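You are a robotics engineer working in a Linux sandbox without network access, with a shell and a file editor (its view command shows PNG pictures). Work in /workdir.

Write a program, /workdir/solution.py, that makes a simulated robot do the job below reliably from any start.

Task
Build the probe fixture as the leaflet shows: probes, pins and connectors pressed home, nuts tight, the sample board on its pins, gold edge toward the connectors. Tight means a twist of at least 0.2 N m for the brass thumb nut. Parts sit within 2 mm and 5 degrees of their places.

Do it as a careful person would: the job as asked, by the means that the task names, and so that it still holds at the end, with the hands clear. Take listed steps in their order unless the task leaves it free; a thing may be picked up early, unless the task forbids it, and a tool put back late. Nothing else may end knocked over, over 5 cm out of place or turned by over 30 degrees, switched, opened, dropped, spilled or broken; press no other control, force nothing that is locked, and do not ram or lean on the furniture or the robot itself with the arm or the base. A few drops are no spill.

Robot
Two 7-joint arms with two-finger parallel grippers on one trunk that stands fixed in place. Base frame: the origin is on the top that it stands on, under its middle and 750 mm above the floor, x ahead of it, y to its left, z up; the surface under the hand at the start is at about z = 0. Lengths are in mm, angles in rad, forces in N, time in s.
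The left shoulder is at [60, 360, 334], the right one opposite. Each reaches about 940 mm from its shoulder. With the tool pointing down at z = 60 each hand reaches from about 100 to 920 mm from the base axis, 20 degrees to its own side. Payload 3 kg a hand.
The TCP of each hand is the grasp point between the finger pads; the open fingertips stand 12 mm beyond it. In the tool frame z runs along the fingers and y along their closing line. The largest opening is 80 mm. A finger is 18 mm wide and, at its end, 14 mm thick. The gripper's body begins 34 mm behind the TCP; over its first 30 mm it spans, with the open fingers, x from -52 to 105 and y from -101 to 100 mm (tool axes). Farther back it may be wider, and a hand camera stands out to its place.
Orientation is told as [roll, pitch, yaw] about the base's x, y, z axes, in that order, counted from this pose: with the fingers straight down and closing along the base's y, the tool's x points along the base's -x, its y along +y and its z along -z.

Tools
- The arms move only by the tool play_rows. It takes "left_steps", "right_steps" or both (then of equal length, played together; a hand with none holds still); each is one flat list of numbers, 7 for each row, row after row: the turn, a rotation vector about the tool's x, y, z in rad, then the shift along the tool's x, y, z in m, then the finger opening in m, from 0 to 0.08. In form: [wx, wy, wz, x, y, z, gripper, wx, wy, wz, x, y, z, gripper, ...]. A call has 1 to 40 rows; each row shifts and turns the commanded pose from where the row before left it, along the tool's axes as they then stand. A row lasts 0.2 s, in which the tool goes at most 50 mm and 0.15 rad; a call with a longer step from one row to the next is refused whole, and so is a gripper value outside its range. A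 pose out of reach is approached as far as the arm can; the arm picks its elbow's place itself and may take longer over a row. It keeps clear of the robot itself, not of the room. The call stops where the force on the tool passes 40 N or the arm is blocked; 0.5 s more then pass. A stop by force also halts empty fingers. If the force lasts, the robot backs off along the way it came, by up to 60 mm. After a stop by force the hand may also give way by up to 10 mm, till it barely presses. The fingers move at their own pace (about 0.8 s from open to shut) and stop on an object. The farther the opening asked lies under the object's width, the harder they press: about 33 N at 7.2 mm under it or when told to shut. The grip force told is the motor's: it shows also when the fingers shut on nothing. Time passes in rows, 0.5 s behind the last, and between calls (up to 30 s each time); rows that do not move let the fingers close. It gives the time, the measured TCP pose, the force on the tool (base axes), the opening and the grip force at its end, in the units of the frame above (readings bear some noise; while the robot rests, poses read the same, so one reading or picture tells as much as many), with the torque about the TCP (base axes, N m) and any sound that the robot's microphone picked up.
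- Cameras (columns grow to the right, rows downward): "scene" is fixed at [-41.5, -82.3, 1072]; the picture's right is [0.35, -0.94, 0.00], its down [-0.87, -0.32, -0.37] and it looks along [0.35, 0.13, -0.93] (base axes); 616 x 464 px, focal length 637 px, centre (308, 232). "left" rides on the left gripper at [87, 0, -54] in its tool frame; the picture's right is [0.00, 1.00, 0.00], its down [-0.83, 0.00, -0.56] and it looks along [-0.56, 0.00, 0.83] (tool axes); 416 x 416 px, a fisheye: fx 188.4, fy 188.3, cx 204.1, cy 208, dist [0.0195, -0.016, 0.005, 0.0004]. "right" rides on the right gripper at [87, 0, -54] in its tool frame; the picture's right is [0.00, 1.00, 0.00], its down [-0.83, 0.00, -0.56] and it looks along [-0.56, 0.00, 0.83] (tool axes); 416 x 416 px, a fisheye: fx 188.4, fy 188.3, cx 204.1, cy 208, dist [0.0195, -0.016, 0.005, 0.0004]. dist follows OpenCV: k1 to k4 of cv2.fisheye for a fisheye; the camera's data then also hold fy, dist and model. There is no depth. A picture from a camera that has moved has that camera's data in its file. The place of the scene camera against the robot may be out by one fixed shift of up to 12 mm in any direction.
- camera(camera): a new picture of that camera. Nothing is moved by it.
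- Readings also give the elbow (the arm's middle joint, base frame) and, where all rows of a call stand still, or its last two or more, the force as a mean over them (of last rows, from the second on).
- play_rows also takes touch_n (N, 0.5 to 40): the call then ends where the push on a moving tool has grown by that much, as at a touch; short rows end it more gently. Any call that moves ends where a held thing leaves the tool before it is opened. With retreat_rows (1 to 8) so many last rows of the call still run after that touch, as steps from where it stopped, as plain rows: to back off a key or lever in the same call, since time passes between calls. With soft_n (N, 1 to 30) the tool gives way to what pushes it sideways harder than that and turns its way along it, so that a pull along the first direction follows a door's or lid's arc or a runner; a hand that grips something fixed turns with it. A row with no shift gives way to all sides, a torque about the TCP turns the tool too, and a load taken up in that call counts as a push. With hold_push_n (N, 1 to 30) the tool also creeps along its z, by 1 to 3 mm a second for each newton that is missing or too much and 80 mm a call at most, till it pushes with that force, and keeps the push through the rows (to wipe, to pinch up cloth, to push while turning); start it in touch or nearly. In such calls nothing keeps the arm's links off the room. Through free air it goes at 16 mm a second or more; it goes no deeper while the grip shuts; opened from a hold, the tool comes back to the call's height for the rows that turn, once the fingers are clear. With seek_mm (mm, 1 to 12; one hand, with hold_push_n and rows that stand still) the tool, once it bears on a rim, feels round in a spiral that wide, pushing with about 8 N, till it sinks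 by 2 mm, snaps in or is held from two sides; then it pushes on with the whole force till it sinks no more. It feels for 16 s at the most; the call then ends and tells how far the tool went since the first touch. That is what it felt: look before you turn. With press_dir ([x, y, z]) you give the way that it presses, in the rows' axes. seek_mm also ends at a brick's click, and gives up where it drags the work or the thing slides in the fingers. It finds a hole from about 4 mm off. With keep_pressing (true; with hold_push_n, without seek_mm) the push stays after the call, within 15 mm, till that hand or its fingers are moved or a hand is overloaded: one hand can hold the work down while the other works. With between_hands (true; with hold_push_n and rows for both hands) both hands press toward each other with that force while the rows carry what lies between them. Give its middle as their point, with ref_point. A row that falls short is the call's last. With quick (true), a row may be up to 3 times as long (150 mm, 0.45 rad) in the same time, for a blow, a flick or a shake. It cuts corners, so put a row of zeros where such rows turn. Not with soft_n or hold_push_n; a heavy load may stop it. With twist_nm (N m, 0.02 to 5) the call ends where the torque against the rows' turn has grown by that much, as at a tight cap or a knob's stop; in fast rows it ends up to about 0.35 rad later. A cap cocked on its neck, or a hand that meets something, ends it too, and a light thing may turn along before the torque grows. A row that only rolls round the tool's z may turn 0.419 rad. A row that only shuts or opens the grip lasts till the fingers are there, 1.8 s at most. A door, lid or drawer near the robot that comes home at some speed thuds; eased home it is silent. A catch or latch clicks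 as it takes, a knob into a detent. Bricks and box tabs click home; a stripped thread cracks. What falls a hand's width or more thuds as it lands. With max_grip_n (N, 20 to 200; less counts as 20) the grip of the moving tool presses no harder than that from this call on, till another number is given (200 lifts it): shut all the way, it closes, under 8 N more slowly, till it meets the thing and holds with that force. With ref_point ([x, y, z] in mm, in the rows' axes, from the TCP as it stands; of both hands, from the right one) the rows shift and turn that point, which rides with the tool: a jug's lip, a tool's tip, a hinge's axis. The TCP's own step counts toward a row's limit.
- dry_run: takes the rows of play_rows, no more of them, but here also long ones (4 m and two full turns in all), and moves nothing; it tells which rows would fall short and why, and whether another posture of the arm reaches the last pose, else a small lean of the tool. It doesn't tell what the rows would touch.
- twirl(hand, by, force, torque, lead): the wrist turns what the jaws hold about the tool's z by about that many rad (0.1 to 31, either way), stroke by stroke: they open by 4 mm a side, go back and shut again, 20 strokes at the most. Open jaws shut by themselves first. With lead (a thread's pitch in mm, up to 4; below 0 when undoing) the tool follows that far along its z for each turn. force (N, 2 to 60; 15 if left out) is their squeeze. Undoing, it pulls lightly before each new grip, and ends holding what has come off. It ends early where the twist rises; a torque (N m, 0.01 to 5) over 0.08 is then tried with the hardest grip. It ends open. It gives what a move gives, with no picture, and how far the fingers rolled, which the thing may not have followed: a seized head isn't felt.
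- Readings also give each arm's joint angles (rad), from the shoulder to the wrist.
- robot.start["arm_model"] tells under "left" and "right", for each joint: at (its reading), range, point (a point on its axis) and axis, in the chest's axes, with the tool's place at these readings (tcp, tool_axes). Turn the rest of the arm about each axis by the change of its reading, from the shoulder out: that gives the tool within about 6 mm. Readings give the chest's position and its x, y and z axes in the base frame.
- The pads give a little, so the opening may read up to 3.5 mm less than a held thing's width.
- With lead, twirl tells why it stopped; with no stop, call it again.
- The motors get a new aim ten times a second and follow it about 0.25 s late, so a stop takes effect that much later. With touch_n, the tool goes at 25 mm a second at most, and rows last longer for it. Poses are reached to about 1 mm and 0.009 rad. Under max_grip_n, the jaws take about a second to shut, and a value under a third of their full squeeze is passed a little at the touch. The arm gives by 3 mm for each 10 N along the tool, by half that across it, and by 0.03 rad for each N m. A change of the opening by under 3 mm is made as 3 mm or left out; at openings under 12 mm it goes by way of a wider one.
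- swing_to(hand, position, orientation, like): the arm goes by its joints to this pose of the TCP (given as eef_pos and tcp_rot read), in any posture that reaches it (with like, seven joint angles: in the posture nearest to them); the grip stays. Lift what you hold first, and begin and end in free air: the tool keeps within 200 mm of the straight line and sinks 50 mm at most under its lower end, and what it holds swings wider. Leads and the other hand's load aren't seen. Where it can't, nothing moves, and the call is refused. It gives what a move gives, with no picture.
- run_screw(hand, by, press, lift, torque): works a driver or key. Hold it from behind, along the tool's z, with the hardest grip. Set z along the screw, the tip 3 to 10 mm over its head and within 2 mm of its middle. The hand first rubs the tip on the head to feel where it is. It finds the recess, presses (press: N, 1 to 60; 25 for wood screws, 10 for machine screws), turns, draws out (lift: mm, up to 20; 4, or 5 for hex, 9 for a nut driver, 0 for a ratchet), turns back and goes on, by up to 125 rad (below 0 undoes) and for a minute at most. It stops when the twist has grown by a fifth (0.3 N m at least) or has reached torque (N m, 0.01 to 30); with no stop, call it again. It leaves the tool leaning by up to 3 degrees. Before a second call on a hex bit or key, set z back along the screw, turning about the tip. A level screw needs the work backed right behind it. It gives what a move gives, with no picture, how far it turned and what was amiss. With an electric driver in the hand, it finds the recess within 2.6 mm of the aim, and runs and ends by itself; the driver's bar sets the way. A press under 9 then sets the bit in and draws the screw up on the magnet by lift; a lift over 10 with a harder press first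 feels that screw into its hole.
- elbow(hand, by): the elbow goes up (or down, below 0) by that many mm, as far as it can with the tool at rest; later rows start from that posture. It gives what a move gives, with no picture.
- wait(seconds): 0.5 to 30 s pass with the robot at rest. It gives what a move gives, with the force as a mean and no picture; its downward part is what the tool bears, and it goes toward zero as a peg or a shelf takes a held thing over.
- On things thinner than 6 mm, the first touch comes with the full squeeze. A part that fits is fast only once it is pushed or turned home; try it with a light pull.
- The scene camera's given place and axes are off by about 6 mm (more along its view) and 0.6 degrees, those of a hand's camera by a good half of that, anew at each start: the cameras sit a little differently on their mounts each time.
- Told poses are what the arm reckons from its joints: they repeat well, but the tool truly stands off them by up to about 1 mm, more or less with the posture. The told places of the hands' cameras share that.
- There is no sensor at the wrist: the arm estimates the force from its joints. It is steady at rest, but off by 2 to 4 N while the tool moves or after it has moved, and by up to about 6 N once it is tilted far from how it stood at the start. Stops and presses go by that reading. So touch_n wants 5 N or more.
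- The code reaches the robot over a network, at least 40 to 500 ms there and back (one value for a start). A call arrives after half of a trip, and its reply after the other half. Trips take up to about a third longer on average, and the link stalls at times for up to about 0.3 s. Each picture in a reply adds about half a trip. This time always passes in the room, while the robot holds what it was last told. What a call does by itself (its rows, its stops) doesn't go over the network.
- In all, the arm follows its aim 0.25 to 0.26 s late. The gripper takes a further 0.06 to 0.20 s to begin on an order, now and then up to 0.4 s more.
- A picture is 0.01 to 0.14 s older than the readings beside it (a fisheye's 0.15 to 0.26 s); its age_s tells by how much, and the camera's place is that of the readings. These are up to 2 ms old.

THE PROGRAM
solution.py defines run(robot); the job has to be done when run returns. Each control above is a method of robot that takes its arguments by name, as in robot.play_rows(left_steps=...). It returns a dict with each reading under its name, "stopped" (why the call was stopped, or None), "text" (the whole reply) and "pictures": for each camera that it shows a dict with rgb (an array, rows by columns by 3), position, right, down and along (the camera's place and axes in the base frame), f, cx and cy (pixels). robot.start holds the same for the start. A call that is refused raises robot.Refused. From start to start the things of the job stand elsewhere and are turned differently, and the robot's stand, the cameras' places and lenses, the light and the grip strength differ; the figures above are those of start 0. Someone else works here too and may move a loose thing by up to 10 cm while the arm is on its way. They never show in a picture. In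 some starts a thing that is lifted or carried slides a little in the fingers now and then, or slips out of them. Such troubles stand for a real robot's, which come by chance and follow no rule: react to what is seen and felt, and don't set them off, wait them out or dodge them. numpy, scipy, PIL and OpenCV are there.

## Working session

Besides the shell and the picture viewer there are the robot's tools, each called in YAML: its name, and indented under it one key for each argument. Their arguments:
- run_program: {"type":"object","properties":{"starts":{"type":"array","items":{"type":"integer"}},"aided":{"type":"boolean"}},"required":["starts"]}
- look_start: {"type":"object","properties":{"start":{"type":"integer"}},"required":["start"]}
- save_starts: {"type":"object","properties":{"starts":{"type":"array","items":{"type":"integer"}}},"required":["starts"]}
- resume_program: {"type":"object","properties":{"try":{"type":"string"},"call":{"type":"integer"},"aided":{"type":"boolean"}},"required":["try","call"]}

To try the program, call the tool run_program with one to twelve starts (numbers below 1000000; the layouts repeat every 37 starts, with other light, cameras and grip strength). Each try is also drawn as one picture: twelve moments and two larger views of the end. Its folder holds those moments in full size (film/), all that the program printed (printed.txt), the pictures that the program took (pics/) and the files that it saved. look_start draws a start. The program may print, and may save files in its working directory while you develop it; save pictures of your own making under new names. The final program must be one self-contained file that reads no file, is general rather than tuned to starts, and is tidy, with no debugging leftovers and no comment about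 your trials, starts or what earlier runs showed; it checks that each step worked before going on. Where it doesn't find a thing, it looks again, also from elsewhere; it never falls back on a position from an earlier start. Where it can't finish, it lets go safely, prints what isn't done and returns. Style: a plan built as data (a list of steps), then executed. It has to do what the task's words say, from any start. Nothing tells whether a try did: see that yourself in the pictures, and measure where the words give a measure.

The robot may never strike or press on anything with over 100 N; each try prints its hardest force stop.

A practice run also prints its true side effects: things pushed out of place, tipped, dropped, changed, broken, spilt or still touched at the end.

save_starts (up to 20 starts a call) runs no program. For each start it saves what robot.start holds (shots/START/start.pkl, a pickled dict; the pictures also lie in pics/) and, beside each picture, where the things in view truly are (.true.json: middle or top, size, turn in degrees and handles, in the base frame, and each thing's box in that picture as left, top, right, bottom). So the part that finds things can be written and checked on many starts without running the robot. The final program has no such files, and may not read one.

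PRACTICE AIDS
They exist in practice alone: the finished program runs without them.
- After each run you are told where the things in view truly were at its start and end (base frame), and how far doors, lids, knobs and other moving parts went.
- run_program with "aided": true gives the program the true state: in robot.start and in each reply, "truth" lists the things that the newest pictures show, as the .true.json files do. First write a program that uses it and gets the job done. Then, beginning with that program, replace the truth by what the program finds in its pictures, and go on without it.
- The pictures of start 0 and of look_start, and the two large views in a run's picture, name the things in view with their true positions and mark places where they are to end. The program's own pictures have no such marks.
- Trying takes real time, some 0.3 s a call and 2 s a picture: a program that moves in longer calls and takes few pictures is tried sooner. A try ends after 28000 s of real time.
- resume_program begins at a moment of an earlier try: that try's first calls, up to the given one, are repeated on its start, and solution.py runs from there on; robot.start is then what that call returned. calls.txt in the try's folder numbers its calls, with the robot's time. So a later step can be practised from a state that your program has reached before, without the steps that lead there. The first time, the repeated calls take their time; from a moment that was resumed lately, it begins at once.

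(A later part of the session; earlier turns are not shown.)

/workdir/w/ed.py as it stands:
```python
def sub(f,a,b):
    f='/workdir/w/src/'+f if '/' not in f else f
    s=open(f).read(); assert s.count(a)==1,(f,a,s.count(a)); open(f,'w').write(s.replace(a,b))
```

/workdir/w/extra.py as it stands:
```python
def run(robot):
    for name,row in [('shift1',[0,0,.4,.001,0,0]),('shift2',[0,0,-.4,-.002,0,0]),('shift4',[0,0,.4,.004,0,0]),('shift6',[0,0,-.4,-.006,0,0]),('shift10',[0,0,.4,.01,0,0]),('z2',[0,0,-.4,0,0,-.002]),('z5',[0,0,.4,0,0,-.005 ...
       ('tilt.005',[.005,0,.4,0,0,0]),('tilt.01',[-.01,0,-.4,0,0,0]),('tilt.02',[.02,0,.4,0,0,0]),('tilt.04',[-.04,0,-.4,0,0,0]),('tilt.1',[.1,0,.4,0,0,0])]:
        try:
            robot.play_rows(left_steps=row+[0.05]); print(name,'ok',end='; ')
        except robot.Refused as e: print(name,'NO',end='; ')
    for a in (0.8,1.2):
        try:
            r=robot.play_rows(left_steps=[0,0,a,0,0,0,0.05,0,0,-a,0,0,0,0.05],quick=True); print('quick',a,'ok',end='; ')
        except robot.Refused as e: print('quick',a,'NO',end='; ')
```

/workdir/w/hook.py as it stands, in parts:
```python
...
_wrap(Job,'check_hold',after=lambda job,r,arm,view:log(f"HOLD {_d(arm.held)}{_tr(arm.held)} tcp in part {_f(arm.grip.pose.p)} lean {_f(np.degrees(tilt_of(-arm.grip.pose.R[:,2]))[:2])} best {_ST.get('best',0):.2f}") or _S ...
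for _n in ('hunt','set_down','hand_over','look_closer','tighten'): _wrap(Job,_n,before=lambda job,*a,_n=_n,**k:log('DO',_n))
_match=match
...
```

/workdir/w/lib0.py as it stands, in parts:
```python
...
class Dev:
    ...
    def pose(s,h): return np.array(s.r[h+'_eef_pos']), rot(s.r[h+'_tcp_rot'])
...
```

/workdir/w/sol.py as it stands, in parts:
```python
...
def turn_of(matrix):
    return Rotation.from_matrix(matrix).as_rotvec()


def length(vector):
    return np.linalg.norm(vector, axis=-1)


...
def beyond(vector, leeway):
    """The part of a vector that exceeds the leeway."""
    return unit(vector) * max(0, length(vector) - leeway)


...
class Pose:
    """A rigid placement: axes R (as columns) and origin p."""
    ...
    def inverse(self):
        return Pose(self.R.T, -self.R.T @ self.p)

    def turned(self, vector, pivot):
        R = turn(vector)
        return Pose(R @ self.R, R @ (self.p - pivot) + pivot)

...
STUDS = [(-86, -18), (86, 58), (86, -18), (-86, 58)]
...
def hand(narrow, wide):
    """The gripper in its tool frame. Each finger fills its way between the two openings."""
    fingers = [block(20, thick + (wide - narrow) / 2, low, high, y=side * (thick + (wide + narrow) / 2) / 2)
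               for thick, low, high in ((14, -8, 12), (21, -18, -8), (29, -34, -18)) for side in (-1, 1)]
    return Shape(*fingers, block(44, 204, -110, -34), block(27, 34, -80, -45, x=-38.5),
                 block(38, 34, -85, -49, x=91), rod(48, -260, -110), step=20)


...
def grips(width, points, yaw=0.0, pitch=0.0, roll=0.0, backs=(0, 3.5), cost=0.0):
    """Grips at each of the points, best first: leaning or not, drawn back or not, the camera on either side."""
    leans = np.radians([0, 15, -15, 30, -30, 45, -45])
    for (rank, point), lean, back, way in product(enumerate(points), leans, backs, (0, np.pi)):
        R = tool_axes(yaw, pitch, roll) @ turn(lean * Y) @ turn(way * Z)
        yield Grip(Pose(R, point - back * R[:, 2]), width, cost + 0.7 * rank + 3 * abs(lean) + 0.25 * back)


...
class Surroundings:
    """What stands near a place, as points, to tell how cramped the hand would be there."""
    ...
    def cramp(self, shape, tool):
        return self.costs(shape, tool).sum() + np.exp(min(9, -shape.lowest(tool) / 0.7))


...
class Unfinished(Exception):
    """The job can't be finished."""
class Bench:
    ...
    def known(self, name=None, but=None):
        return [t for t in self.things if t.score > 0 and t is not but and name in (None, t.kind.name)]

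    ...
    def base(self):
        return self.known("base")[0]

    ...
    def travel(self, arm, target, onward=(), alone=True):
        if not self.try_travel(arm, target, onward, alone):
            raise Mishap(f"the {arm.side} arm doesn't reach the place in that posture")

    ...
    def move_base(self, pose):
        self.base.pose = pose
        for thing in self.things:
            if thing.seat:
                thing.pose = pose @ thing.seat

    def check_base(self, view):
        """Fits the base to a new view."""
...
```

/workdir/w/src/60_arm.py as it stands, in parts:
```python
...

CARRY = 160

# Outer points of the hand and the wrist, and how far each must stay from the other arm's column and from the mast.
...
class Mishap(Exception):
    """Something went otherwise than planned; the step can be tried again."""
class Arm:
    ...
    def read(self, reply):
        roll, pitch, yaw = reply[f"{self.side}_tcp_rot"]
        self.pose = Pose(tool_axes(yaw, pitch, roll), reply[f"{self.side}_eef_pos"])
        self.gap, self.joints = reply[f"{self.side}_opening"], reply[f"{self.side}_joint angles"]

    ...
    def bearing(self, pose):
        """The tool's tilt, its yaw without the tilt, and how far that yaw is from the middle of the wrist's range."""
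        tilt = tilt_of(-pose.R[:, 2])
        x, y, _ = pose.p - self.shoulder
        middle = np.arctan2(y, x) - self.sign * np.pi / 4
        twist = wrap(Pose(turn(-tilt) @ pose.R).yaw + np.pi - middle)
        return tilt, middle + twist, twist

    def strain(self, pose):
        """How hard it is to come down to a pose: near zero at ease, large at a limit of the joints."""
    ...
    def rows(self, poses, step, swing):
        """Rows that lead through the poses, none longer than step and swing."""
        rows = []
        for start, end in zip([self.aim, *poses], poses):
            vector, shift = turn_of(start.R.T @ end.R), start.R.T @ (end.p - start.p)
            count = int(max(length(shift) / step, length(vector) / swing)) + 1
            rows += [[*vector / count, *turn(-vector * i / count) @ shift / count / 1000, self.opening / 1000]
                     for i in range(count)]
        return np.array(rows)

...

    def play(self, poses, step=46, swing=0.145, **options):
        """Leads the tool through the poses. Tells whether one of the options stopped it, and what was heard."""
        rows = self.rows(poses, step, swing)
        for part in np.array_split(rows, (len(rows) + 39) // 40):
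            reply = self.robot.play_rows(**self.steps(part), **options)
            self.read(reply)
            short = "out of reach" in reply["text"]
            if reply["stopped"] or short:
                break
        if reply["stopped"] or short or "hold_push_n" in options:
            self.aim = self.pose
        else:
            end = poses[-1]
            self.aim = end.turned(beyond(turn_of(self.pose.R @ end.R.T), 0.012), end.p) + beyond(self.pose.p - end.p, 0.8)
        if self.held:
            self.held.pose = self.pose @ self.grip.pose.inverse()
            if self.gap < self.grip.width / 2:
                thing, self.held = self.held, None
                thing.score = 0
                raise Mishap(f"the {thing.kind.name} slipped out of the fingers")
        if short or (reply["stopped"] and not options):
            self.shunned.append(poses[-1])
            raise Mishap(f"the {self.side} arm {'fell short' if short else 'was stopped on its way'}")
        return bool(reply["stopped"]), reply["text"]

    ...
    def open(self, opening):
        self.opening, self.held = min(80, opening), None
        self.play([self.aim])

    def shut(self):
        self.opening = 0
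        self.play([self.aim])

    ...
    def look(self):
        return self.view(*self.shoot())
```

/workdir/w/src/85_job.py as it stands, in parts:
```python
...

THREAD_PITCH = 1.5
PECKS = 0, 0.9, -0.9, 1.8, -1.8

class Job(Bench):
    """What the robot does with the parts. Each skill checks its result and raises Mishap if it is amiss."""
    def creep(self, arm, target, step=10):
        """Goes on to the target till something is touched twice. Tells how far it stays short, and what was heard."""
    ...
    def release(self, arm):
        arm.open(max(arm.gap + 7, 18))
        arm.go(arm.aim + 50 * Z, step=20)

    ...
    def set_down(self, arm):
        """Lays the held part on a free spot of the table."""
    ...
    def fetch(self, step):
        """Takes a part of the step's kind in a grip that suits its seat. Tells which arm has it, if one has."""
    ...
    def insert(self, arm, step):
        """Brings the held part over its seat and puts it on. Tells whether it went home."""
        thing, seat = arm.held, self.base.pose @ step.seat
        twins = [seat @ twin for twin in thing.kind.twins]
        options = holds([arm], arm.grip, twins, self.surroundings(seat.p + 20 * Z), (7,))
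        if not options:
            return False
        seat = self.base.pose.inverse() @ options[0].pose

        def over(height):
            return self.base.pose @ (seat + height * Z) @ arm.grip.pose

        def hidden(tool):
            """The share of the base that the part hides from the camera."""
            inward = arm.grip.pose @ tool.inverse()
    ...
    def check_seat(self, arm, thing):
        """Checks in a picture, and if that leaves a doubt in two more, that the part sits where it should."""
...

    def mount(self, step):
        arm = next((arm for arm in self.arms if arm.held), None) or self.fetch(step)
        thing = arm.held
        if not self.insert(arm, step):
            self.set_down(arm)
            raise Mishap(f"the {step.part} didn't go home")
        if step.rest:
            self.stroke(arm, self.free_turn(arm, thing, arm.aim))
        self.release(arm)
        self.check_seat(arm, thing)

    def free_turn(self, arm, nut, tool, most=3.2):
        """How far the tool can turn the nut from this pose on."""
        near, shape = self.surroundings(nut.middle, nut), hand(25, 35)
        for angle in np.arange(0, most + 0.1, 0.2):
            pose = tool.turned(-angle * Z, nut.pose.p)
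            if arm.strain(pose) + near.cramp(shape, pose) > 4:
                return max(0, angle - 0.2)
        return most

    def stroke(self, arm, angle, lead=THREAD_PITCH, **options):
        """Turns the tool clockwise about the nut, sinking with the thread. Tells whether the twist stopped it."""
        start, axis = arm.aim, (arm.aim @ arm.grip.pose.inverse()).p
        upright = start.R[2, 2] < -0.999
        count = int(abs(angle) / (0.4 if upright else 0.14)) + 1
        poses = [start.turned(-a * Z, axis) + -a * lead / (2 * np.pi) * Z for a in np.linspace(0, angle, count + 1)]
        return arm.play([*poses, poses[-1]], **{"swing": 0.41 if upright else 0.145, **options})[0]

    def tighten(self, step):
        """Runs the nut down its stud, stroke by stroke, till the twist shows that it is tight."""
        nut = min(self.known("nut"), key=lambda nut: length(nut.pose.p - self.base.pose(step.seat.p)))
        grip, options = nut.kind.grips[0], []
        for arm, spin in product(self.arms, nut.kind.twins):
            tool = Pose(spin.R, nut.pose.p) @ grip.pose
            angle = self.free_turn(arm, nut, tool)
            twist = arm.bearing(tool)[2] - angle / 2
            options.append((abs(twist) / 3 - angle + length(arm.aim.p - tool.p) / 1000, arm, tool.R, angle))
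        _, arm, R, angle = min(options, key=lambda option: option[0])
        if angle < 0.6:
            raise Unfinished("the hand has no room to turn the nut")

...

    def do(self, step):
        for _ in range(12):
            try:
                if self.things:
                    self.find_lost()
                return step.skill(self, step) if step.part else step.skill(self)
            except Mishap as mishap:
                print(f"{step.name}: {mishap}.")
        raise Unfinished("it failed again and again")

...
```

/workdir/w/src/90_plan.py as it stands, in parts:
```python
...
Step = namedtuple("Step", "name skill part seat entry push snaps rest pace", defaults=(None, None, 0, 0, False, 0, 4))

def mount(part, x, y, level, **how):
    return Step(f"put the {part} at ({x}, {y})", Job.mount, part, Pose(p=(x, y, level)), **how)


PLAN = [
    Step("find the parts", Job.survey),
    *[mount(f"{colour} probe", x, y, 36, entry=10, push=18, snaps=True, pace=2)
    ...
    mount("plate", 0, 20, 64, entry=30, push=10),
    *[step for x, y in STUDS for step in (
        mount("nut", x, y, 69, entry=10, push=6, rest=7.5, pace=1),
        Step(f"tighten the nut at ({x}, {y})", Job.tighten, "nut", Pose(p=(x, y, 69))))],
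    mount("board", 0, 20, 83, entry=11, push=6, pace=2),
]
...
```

```bash
cd /workdir/w; cat > e.py <<'E'
from ed import sub
sub('60_arm.py','''        """Rows that lead through the poses, none longer than step and swing."""
        rows = []
        for start, end in zip([self.aim, *poses], poses):
            vector, shift = turn_of(start.R.T @ end.R), start.R.T @ (end.p - start.p)
            count = int(max(length(shift) / step, length(vector) / swing)) + 1
''','''        """Rows that lead through the poses, none longer than step and swing. A mere roll may be as long as ROLL."""
        rows = []
        for start, end in zip([self.aim, *poses], poses):
            vector, shift = turn_of(start.R.T @ end.R), start.R.T @ (end.p - start.p)
            rolls = length(shift) < 0.9 and length(vector[:2]) < 0.05
            count = int(max(length(shift) / step, length(vector) / max(swing, ROLL * rolls))) + 1
''')
sub('60_arm.py','''CARRY = 160
''','''CARRY, ROLL = 160, 0.41
''')
sub('60_arm.py','''    def play(self, poses, step=46, swing=0.145, **options):
        """Leads the tool through the poses. Tells whether one of the options stopped it, and what was heard."""
        rows = self.rows(poses, step, swing)
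''','''    def play(self, poses, step=46, **options):
        """Leads the tool through the poses. Tells whether one of the options stopped it, and what was heard."""
        rows, end = self.rows(poses, step, 0.145), poses[-1]
''')
sub('60_arm.py','''        else:
            end = poses[-1]
            self.aim = end.turned(beyond(turn_of(self.pose.R @ end.R.T), 0.012), end.p) + beyond(self.pose.p - end.p, 0.8)
''','''        elif length(end.p - self.aim.p) > 20:
            self.aim = end.turned(beyond(turn_of(self.pose.R @ end.R.T), 0.012), end.p) + beyond(self.pose.p - end.p, 0.8)
        else:
            self.aim = end
''')
sub('60_arm.py','''            self.shunned.append(poses[-1])
''','''            self.shunned.append(end)
''')
s=open('src/85_job.py').read()
a=s.index('    def mount(self, step):'); b=s.index('    def do(self, step):')
s=s[:a]+'''    def mount(self, step):
        """Puts a part of the step's kind on its seat, unless one is there. Tells which it is."""
        for thing in self.known(step.part):
            if thing.seat and length((thing.seat.p - step.seat.p)[:2]) < 1:
                return thing
        arm = next((arm for arm in self.arms if arm.held), None) or self.fetch(step)
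        thing = arm.held
        if not self.insert(arm, step):
            self.set_down(arm)
            raise Mishap(f"the {step.part} didn't go home")
        if step.rest:
            self.stroke(arm, self.free_turn(arm, thing.pose, arm.grip))
        self.release(arm)
        self.check_seat(arm, thing)
        return thing

    def free_turn(self, arm, pose, grip):
        """How far the arm can turn a nut clockwise from this pose on, in this grip."""
        leaflets = Surroundings(pose.p, self.known("leaflet"), self.bulky)
        for angle in np.arange(0, STROKE + 0.1, 0.2):
            tool = pose.turned(-angle * Z, pose.p) @ grip.pose
            if arm.strain(tool) + leaflets.cramp(hand(25, 35), tool) > 3:
                return max(0, angle - 0.2)
        return STROKE

    def stroke(self, arm, angle, lead=THREAD_PITCH, pace=ROLL - 0.005, **options):
        """Turns the tool clockwise about the nut, sinking with the thread. Tells whether the twist stopped it."""
        start, axis = arm.aim, (arm.aim @ arm.grip.pose.inverse()).p
        turns = np.linspace(0, angle, int(abs(angle) / pace) + 2)[1:]
        poses = [start.turned(-a * Z, axis) + -a * lead / (2 * np.pi) * Z for a in turns]
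        return arm.play([*poses, poses[-1]], **options)[0]

    def screw_on(self, step):
        """Puts a nut on its stud and runs it down, stroke by stroke, till the twist shows that it is tight."""
        nut, options = self.mount(step), []
        for arm, spin, grip in product(self.arms, nut.kind.twins, nut.kind.grips[:1]):
            tool = Pose(spin.R, nut.pose.p) @ grip.pose
            angle = self.free_turn(arm, Pose(spin.R, nut.pose.p), grip)
            twist = arm.bearing(tool)[2] - angle / 2
            options.append((abs(twist) / 3 - angle + length(arm.aim.p - tool.p) / 1000, arm, grip, tool.R, angle))
        _, arm, grip, R, angle = min(options, key=lambda option: option[0])
        if angle < 0.6:
            raise Unfinished("the hand has no room to turn the nut")

        def start():
            return Pose(R, nut.pose(grip.pose.p))

        def take_hold():
            """Opens the fingers, turns them back and shuts them anew. Tells whether the nut is between them."""
            arm.opening = 35
            back = np.linspace(arm.bearing(start())[1] - arm.bearing(arm.aim)[1], 0, 9)
            arm.play([arm.aim, *[start().turned(-a * Z, nut.pose.p) for a in back[:: 1 if back[0] > 0.4 else 8]], start()])
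            arm.shut()
            return abs(arm.gap - grip.width) < 2.5

        arm.opening = 35
        self.travel(arm, start() + 30 * Z, [start()])
        self.check_base(arm.look())
        arm.grip, tight, turned = grip, False, 0
        reached = self.creep(arm, start())[0] < 3
        while reached and not tight and turned < 70 and take_hold():
            stopped = self.stroke(arm, angle, THREAD_PITCH * (nut.seat.p[2] > step.seat.p[2]), twist_nm=0.3)
            done = arm.bearing(start())[1] - arm.bearing(arm.pose)[1]
            turned += max(done, 0.5)
            nut.seat = Pose(p=np.maximum(step.seat.p, nut.seat.p - done * THREAD_PITCH / (2 * np.pi) * Z))
            self.move_base(self.base.pose)
            if (stopped or turned > 42) and take_hold():
                tight = self.stroke(arm, 0.6, 0, pace=0.1, twist_nm=0.23)
        if tight:
            self.stroke(arm, 0.3, 0, pace=0.1)
            nut.seat = step.seat
        self.release(arm)
        self.check_seat(arm, nut)
        if not tight:
            raise Mishap("the nut doesn't get tight")

'''+s[b:]
s=s.replace('THREAD_PITCH = 1.5\n','THREAD_PITCH, STROKE = 1.5, 3.2\n')
s=s.replace('''        twins = [seat @ twin for twin in thing.kind.twins]
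''','''        twins = [seat @ twin for twin in thing.kind.twins]
        if step.rest:
            twins = sorted(twins, key=lambda pose: -self.free_turn(arm, pose, arm.grip))[:6]
''')
open('src/85_job.py','w').write(s)
sub('90_plan.py','''def mount(part, x, y, level, **how):
    return Step(f"put the {part} at ({x}, {y})", Job.mount, part, Pose(p=(x, y, level)), **how)
''','''def mount(part, x, y, level, skill=Job.mount, **how):
    return Step(f"the {part} at ({x}, {y})", skill, part, Pose(p=(x, y, level)), **how)
''')
sub('90_plan.py','''    *[step for x, y in STUDS for step in (
        mount("nut", x, y, 69, entry=10, push=6, rest=7.5, pace=1),
        Step(f"tighten the nut at ({x}, {y})", Job.tighten, "nut", Pose(p=(x, y, 69))))],
''','''    *[mount("nut", x, y, 69, Job.screw_on, entry=10, push=6, rest=7.5, pace=1) for x, y in STUDS],
''')
sub('90_plan.py','Step("find the parts", Job.survey)','Step("finding the parts", Job.survey)')
s=open('hook.py').read().replace(",'look_closer','tighten')",",'look_closer')"); open('hook.py','w').write(s)
E
python3 e.py; echo "RESUME=('019_start0',15,None)" > extra.py; python3 build.py dev extra.py; python3 -c "import sol"
```

```text
(no output)
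```

resume_program:
  try: "019_start0"
  call: 361
  aided: true

```text
start 0: the program ran to its end; ended at 894 s after 102 calls; force stops 0; side effects: none; picture: runs/022_start0/film.png
truly, at the start (base frame, mm): fixture base middle [316.0, 130.0, 40.0], turned -172.0 degrees; white spacer middle [412.0, -135.0, 22.0], turned 73.0 degrees; white spacer middle [377.0, -108.0, 22.0], turned -92.0 degrees; white spacer middle [375.0, -158.0, 22.0], turned -92.0 degrees; white spacer middle [398.0, -227.0, 22.0], turned -39.0 degrees; guide plate middle [403.0, 441.0, 25.0], turned -176.0 degrees; green sample board middle [332.0, 311.0, 28.0], turned 6.0 degrees; red probe middle [237.0, -153.0, 32.0], turned -92.0 degrees; blue probe middle [240.0, -53.0, 32.0], turned -92.0 degrees; red probe middle [283.0, -155.0, 32.0], turned -92.0 degrees; blue probe middle [239.0, -103.0, 32.0], turned -92.0 degrees; blue probe middle [285.0, -105.0, 32.0], turned -92.0 degrees; red probe middle [286.0, -55.0, 32.0], turned -92.0 degrees; locating pin middle [235.0, -203.0, 38.0], turned -92.0 degrees; locating pin middle [281.0, -205.0, 38.0], turned -92.0 degrees; grey connector middle [423.0, -89.0, 25.0], turned -92.0 degrees
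truly, at the end (base frame, mm): fixture base middle [316.0, 130.0, 40.0], turned -172.0 degrees; white spacer middle [409.0, 85.0, 49.0], turned -4.0 degrees; guide plate middle [319.0, 111.0, 73.0], turned -172.0 degrees; green sample board middle [332.0, 311.0, 28.0], turned 6.0 degrees; red probe middle [289.0, 123.0, 59.0], turned -113.0 degrees; blue probe middle [316.0, 127.0, 59.0], turned -7.0 degrees; red probe middle [293.0, 89.0, 59.0], turned -53.0 degrees; blue probe middle [321.0, 93.0, 59.0], turned -156.0 degrees; blue probe middle [349.0, 97.0, 59.0], turned -8.0 degrees; red probe middle [344.0, 131.0, 59.0], turned -22.0 degrees; locating pin middle [374.0, 118.0, 65.0], turned -130.0 degrees; locating pin middle [263.0, 102.0, 65.0], turned -115.0 degrees; grey connector middle [352.0, 201.0, 52.0], turned 8.0 degrees; green connector middle [262.0, 189.0, 51.0], turned 8.0 degrees; brass thumb nut middle [332.0, -56.0, 15.0], turned -92.0 degrees; brass thumb nut middle [330.0, -106.0, 15.0], turned -92.0 degrees
the nut at (-86, -18): the base isn't where it was.
Stopped, because the base wasn't found. Not done: the nut at (-86, -18); the nut at (86, 58); the nut at (86, -18); the nut at (-86, 58); the board at (0, 20).
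```

```bash
cd /workdir; sed -n '/STEP 16/,$p' runs/022_start0/log.txt | cut -c1-200
```

```text
== STEP 16 the nut at (-86, -18) after call 379 at 704s
WAY 1.0 nut (328.8,-156.5,15.6) t0.0 y-0.5 | l c0.2 g0.0 w25 t0 z23 play13 | l c0.8 g0.0 w25 t0 z85 play7 
  #380 707s l 1r  (324.6,65.7,159.9) (0.00,-0.00,0.14) F (-1,-0,-1) Mz-0.02 o37.7 g0 q7 0.75 q3 0.97 
  #381 710s l swing_to {'hand': 'left', 'position': [324.3, 65.8, 160.0], 'orientation': [0.0020000000000000157, -0.0029999999999998916, 0.136], 'like': [0.839221196567455, -0.201, 0.0, 2.728, 0.312, 
  #383 715s l 21r  (327.8,-156.7,77.6) (0.00,0.00,-1.84) F (1,0,-0) Mz0.15 o37.7 g0 q7 -0.50 q3 0.38 
  #384 715s camera left shot 4
   grasp: nut 0.73 (327.9,-156.3,15.6) t0.1 y-105.7 TRUE (330,-106,15) t0 y-92
  #385 717s l 2r  (327.8,-156.1,56.2) (0.00,0.00,-1.84) F (-2,0,-1) Mz-0.01 o37.7 g0 q7 -0.48 q3 0.35 
  #386 719s l 5r {'touch_n': 6} (328.6,-156.3,23.4) (0.00,0.00,-1.84) F (-2,1,1) Mz0.09 o37.7 g0 q7 -0.46 q3 0.32 
  #387 720s l 1r  (328.7,-156.2,23.4) (0.00,0.00,-1.85) F (-2,1,0) Mz0.11 o25.2 g33 q7 -0.47 q3 0.32 
  #388 722s l 4r  (328.4,-156.1,53.6) (0.00,0.00,-1.85) F (-0,-0,-2) Mz-0.06 o25.2 g33 q7 -0.49 q3 0.35 
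  #390 727s l 18r  (397.4,159.1,159.6) (-0.00,0.00,-0.38) F (-1,-0,-2) Mz0.03 o25.2 g33 q7 0.11 q3 0.22 
  #391 727s camera left shot 5
HOLD (397.6,158.9,151.8) t0.3 y-21.9 tcp in part (-0.3,0.1,15.5) lean (-0.0,0.0) best 0.55
   check_base: base 0.19 (315.7,129.3,39.5) t0.0 y-171.8 TRUE (316,130,40) t0 y-172
MISHAP the base isn't where it was
DO hunt
  #392 733s l 23r  (260.4,740.4,340.4) (0.00,-0.00,-0.00) F (0,0,-2) Mz-0.08 o25.2 g32 q7 -0.83 q3 -0.68 
  #394 742s r 34r  (318.3,139.2,107.3) (-0.00,0.01,1.57) F (2,1,2) Mz-0.09 o79.9 g0 q7 -0.08 q3 0.72 
  #395 742s camera right shot 6
  #396 744s r 2r  (318.1,138.7,159.5) (-0.00,0.00,1.57) F (2,0,1) Mz-0.13 o79.9 g0 q7 -0.16 q3 0.82 
  #397 746s r swing_to {'hand': 'right', 'position': [317.76082540407737, 139.24699275871976, 159.97514157413175], 'orientation': [0.0, 0.0, 1.5707963267948963], 'like': [1.094031187832744, 0.419, 0.0
  #399 750s r 17r  (326.3,129.1,150.2) (0.00,0.00,3.14) F (0,1,2) Mz0.01 o79.9 g0 q7 -1.90 q3 0.47 
  #400 750s camera right shot 7
  #402 755s r 8r  (395.4,128.9,109.8) (0.00,0.00,3.14) F (2,-0,0) Mz-0.04 o79.9 g0 q7 -1.97 q3 0.38 
  #403 755s camera right shot 8
  #405 759s r 10r  (305.2,218.8,109.9) (0.00,0.00,3.14) F (0,1,2) Mz-0.09 o79.9 g0 q7 -1.74 q3 0.42 
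  #406 759s camera right shot 9
  #408 763s r 11r  (184.8,128.6,101.2) (-0.00,0.35,-3.14) F (2,1,1) Mz-0.04 o79.9 g0 q7 -1.04 q3 0.33 
  #409 763s camera right shot 10
  #411 769s r 21r  (315.8,50.2,109.7) (0.00,0.00,1.57) F (2,-0,2) Mz-0.07 o79.9 g0 q7 -0.48 q3 0.24 
  #412 769s camera right shot 11
  #414 781s r 11r  (454.5,138.4,109.7) (-0.00,-0.00,2.09) F (1,1,2) Mz-0.07 o79.9 g0 q7 -1.08 q3 0.21 
  #415 781s camera right shot 12
  #417 786s r 17r  (384.9,319.7,101.3) (0.00,0.35,-3.14) F (0,2,1) Mz-0.11 o79.9 g0 q7 -1.55 q3 0.24 
  #418 786s camera right shot 13
  #420 794s r 31r  (240.3,340.1,101.1) (-0.00,0.35,0.52) F (2,2,2) Mz0.09 o79.9 g0 q7 0.72 q3 0.18 
  #421 794s camera right shot 14
  #423 800s r 14r  (134.7,139.1,109.7) (-0.00,0.01,1.04) F (0,0,2) Mz0.05 o79.9 g0 q7 1.01 q3 1.13 
  #424 800s camera right shot 15
  #425 802s r 2r  (135.3,138.8,159.4) (0.00,-0.00,1.04) F (2,0,-1) Mz-0.16 o79.9 g0 q7 0.94 q3 1.31 
  #426 804s r swing_to {'hand': 'right', 'position': [135.0369645866928, 138.4100794507327, 160.0], 'orientation': [0.0, 0.0, 1.0471975511965976], 'like': [1.4213068242438873, 0.593, 0.0, 2.325, -0.82
  #428 807s r 11r  (210.0,-52.8,110.1) (0.00,-0.00,1.05) F (2,-1,3) Mz-0.17 o79.9 g0 q7 -0.04 q3 0.50 
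  #429 807s camera right shot 16
  #431 811s r 13r  (431.3,-52.6,109.8) (0.00,-0.00,1.05) F (2,0,2) Mz0.02 o79.9 g0 q7 -0.28 q3 0.24 
  #432 811s camera right shot 17
  #434 825s r 17r  (405.1,-510.3,159.8) (0.00,0.20,0.00) F (3,2,2) Mz-0.17 o79.9 g0 q7 -0.28 q3 -0.22 
  #435 825s camera right shot 18
  #437 828s r 9r  (315.0,-400.5,159.8) (0.00,0.20,0.00) F (2,-1,1) Mz-0.25 o79.9 g0 q7 -0.06 q3 -0.13 
  #438 828s camera right shot 19
  #440 832s r 9r  (404.9,-290.0,159.4) (0.00,0.20,0.00) F (2,0,2) Mz-0.03 o79.9 g0 q7 0.14 q3 0.03 
  #441 832s camera right shot 20
  #443 835s r 9r  (315.0,-180.6,159.7) (0.00,0.20,0.00) F (3,0,1) Mz-0.10 o79.9 g0 q7 0.37 q3 0.22 
  #444 835s camera right shot 21
  #446 839s r 9r  (405.1,-70.3,159.6) (0.00,0.20,0.00) F (2,-0,1) Mz-0.15 o79.9 g0 q7 0.55 q3 0.28 
  #447 839s camera right shot 22
  #449 842s r 9r  (315.1,39.7,159.7) (0.00,0.20,0.00) F (2,1,0) Mz-0.09 o79.9 g0 q7 0.83 q3 0.41 
  #450 842s camera right shot 23
  #452 846s r 9r  (405.4,149.5,159.9) (0.00,0.20,0.00) F (2,-2,0) Mz-0.20 o79.9 g0 q7 0.94 q3 0.35 
  #453 846s camera right shot 24
  #454 865s cpu11 r 32r  (260.1,-740.5,339.8) (0.00,0.00,0.00) F (2,0,2) Mz-0.10 o79.9 g0 q7 -0.79 q3 -0.75 
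DO set_down
  #455 866s l 1r  (260.1,740.3,340.0) (0.00,-0.00,-0.00) F (-1,1,0) Mz-0.03 o25.2 g33 q7 -0.83 q3 -0.67 
  #456 868s l swing_to {'hand': 'left', 'position': [260.0, 740.2, 340.1], 'orientation': [0.0, 0.0, 0.0], 'like': [-1.0863183977578734, -0.469, -0.0, 2.423, -0.319, 1.115, -1.086318397757874]} (259.7
  #458 876s l 37r  (141.8,12.7,66.1) (-0.00,-0.00,3.14) F (-0,-1,-1) Mz0.03 o25.2 g33 q7 -1.49 q3 0.56 
  #459 881s l 19r {'touch_n': 6} (142.3,13.2,16.3) (-0.00,0.00,-3.14) F (1,1,2) Mz0.10 o25.2 g33 q7 -1.18 q3 0.17 STOP stopped in row 19 (left hand): the force on the tool changed
  #460 882s l 2r {'touch_n': 6} (142.3,13.2,16.3) (-0.00,0.00,-3.14) F (1,1,3) Mz0.08 o25.2 g33 q7 -1.18 q3 0.17 STOP stopped in row 2 (left hand): the force on the tool changed 
  #461 884s l 1r  (142.3,13.2,16.2) (-0.00,0.00,-3.14) F (1,-1,-1) Mz0.06 o32.3 g0 q7 -1.18 q3 0.17 
  #462 886s l 4r  (142.4,13.5,66.1) (-0.00,0.00,-3.14) F (-1,-1,-1) Mz0.03 o32.3 g0 q7 -1.48 q3 0.58 
  #463 894s l 37r  (261.3,739.4,339.9) (0.00,-0.00,0.00) F (-1,0,-0) Mz0.15 o32.3 g0 q7 -1.06 q3 -0.08 
END at 894s, 463 calls, 25 shots, cpu 40
```

```bash
cd /workdir/w; cat dv.py | head -80; cat t37.py; cat sh.py
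```

```text
import sys,glob,pickle; sys.path.insert(0,'/workdir/w')
from sol import *
import sol
def shots(run): return pickle.load(open(glob.glob(f'/workdir/runs/{run}')[0]+'/shots.pkl','rb'))
def toolpose(read,h):
    r=read[h+'_tcp_rot']; return Pose(tool_axes(r[2],r[1],r[0]),read[h+'_eef_pos'])
RUNS=[f'013_start{i}' for i in (1,2,3,6,8,9,12,17,20,24,26,28)]
def overlay(view,items,centre=None,size=60,scale=6,others=(),label=''):
    """upright crop with the traced edges"""
    if centre is None: c=np.array([208,208.]); size=208
    else: c=np.round(view.project(np.array(centre,float)))
    M=np.array([[-scale,0,(c[0]+size)*scale],[0,-scale,(c[1]+size)*scale]],float)
    im=cv2.warpAffine(np.uint8(view.rgb[:,:,::-1]),M,(int(2*size*scale),int(2*size*scale)),flags=cv2.INTER_CUBIC)
    for k,(sh,po) in enumerate(items):
        _,px,n,_=trace(view,sh,po,others)
        for p,nn in zip(px,n):
            t=np.array([-nn[1],nn[0]])*2.0/scale
            a=M@[*(p-t),1]; b=M@[*(p+t),1]
            cv2.line(im,tuple(int(v*8) for v in a),tuple(int(v*8) for v in b),(255,0,255),1,cv2.LINE_AA,3)
    cv2.putText(im,label,(3,14),0,0.5,(0,255,255),1)
    return im
def montage(ims,cols,out='/workdir/w/m.png'):
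    h=max(i.shape[0] for i in ims); w=max(i.shape[1] for i in ims)
    M=np.zeros(((len(ims)+cols-1)//cols*h,cols*w,3),np.uint8)
    for k,i in enumerate(ims):
        r,c=divmod(k,cols); M[r*h:r*h+i.shape[0],c*w:c*w+i.shape[1]]=i
    cv2.imwrite(out,M)

def hand_shape(o):
    f=[block(20,14,-8,12,None,0,s*(o/2+7)) for s in(-1,1)]+[block(20,18,-20,-8,None,0,s*(o/2+14)) for s in(-1,1)]+[block(20,26,-34,-20,None,0,s*(o/2+17)) for s in(-1,1)]
    return Shape(block(44,204,-110,-34),*f,step=50)
NOM=Pose(Rotation.from_matrix(np.array([[0,1,0],[-.8271,0,-.562],[-.562,0,.8271]]).T).as_matrix(),[86.55,0,-53.35])
def mount(e): return NOM.turned(np.array(e[:3]),NOM.p)+np.array(e[3:6])
def pts_of(view,shape,pose):
    P,D,F=shape.outline(pose.inverse()(view.eye.p)[None]); return pose(P[0]),D[0]@pose.R.T,F[0]
def ba(build,x0,sig,windows=(5,4,3,2,1.5,1,1,1),verbose=False,eps=None):
    """build(x)-> list of (view,shape,pose,others); views' eye set by build (copy)"""
    x=np.array(x0,float); sig=np.array(sig,float)
    for w in windows:
        items=build(x); C=[]
        for v,sh,po,oth in items:
            P,D,F=pts_of(v,sh,po); px=v.project(P); al=v.project(P+D)-px
            k=F&unhidden(v,P,[Thing(sh,po),*oth])&(length(al)>.25*188/length(P-v.eye.p))
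            n=unit(al[k])[:,::-1]*[-1,1]
            if k.sum()==0: C.append((k,px[k],n,np.zeros(0),np.zeros(0))); continue
            o,c=edge_offsets(v,px[k],n,w); C.append((k,px[k],n,o,c/(1+(o/(.6*w))**2)/w**2*4))
        J=[]
        for i in range(len(x)):
            d=np.zeros(len(x)); h=min(sig[i]*.3,.2); d[i]=h; col=[]
            if h==0: J.append(np.zeros(sum(len(c[3]) for c in C))); continue
            for (v,sh,po,_),(k,px,n,o,c) in zip(build(x+d),C):
                P=pts_of(v,sh,po)[0]
                col.append(((v.project(P[k])-px)*n).sum(-1)/h*sig[i] if len(P)==len(k) else np.zeros(k.sum()))
            J.append(np.concatenate(col))
        J=np.array(J).T; o=np.concatenate([c[3] for c in C]); W=np.concatenate([c[4] for c in C])
        H=J.T@(J*W[:,None])+np.eye(len(x))
        x=x+sig*np.linalg.solve(H,J.T@(W*o)-(x-x0)/np.where(sig>0,sig,1))
        if verbose: print(w,len(o),np.sqrt((W*o*o).sum()/W.sum()).round(3),np.round(x,3))
    return x,np.sqrt((W*o*o).sum()/W.sum()),np.sqrt(np.diag(np.linalg.inv(H)))*sig
import copy
def views_of(S,idx,M=NOM):
    out=[]
    for i in idx:
        s=S[i]; T=toolpose(s['read'],s['cam']); v=View(s['pic'],T@M[s['cam']][0],M[s['cam']][1]) if isinstance(M,dict) else View(s['pic'],T@M); v.T=T; v.cam=s['cam']
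        v.cover(hand_shape(s['read'][s['cam']+'_opening']),T,grow=1.5 if isinstance(M,dict) else 6); out.append(v)
    return out
def re_eye(v,M,k=1):
    v.lines(0); u=copy.copy(v); u.eye=v.T@M; u.focal=v.focal*np.float32(k); return u
def flat(x,y,z,yaw): return Pose(turn(Z*yaw),[x,y,z])
_cache={}
def calib(run):
    import os
    f=f'/workdir/w/cal_{run}.pkl'
    if os.path.exists(f): return {h:(Pose(*v[:2]),v[2]) for h,v in pickle.load(open(f,'rb')).items()}
    S=shots(run); M={}
    for h in('left','right'):
        P=[s['pic'] for s in S if s['cam']==h and s['read'][h+'_opening']>79.5][:6]
        if P: M[h]=calibrate(P)
    pickle.dump({h:(m.R,m.p,w) for h,(m,w) in M.items()},open(f,'wb')); return M
def truth(run):
from dv import *
ims=[]
for run,k in [a.split(':') for a in sys.argv[1:]]:
    s=load(run,int(k)); base=[t for t in s.things if t.kind.name=='base'][0]; others=[t for t in s.things if t is not base and t.score>0]
    ims.append(overlay(s.view,[(base.shape,base.pose)],None,scale=2,others=others,label=f'{run} {k} {match(base,[s.view],others):.2f}'))
montage(ims,2)
"""sh.py run:shot[:x,y,z[:size]] ... overlay of all known things"""
from dv import *
ims=[]
for a in sys.argv[1:]:
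    a=a.split(':'); s=load(a[0],int(a[1])); T=[t for t in s.things if t.score>0]
    c=None if len(a)<3 else np.array(eval(a[2]),float); size=int(a[3]) if len(a)>3 else 80
    ims.append(overlay(s.view,[(t.shape,t.pose) for t in T if t.kind.name not in('leaflet',)] if '-n' not in a else [],c,size=size,scale=1.7 if c is None else 350/size,others=T,label=f'{a[0]} {a[1]}'))
montage(ims,2 if len(ims)<5 else 3)
```

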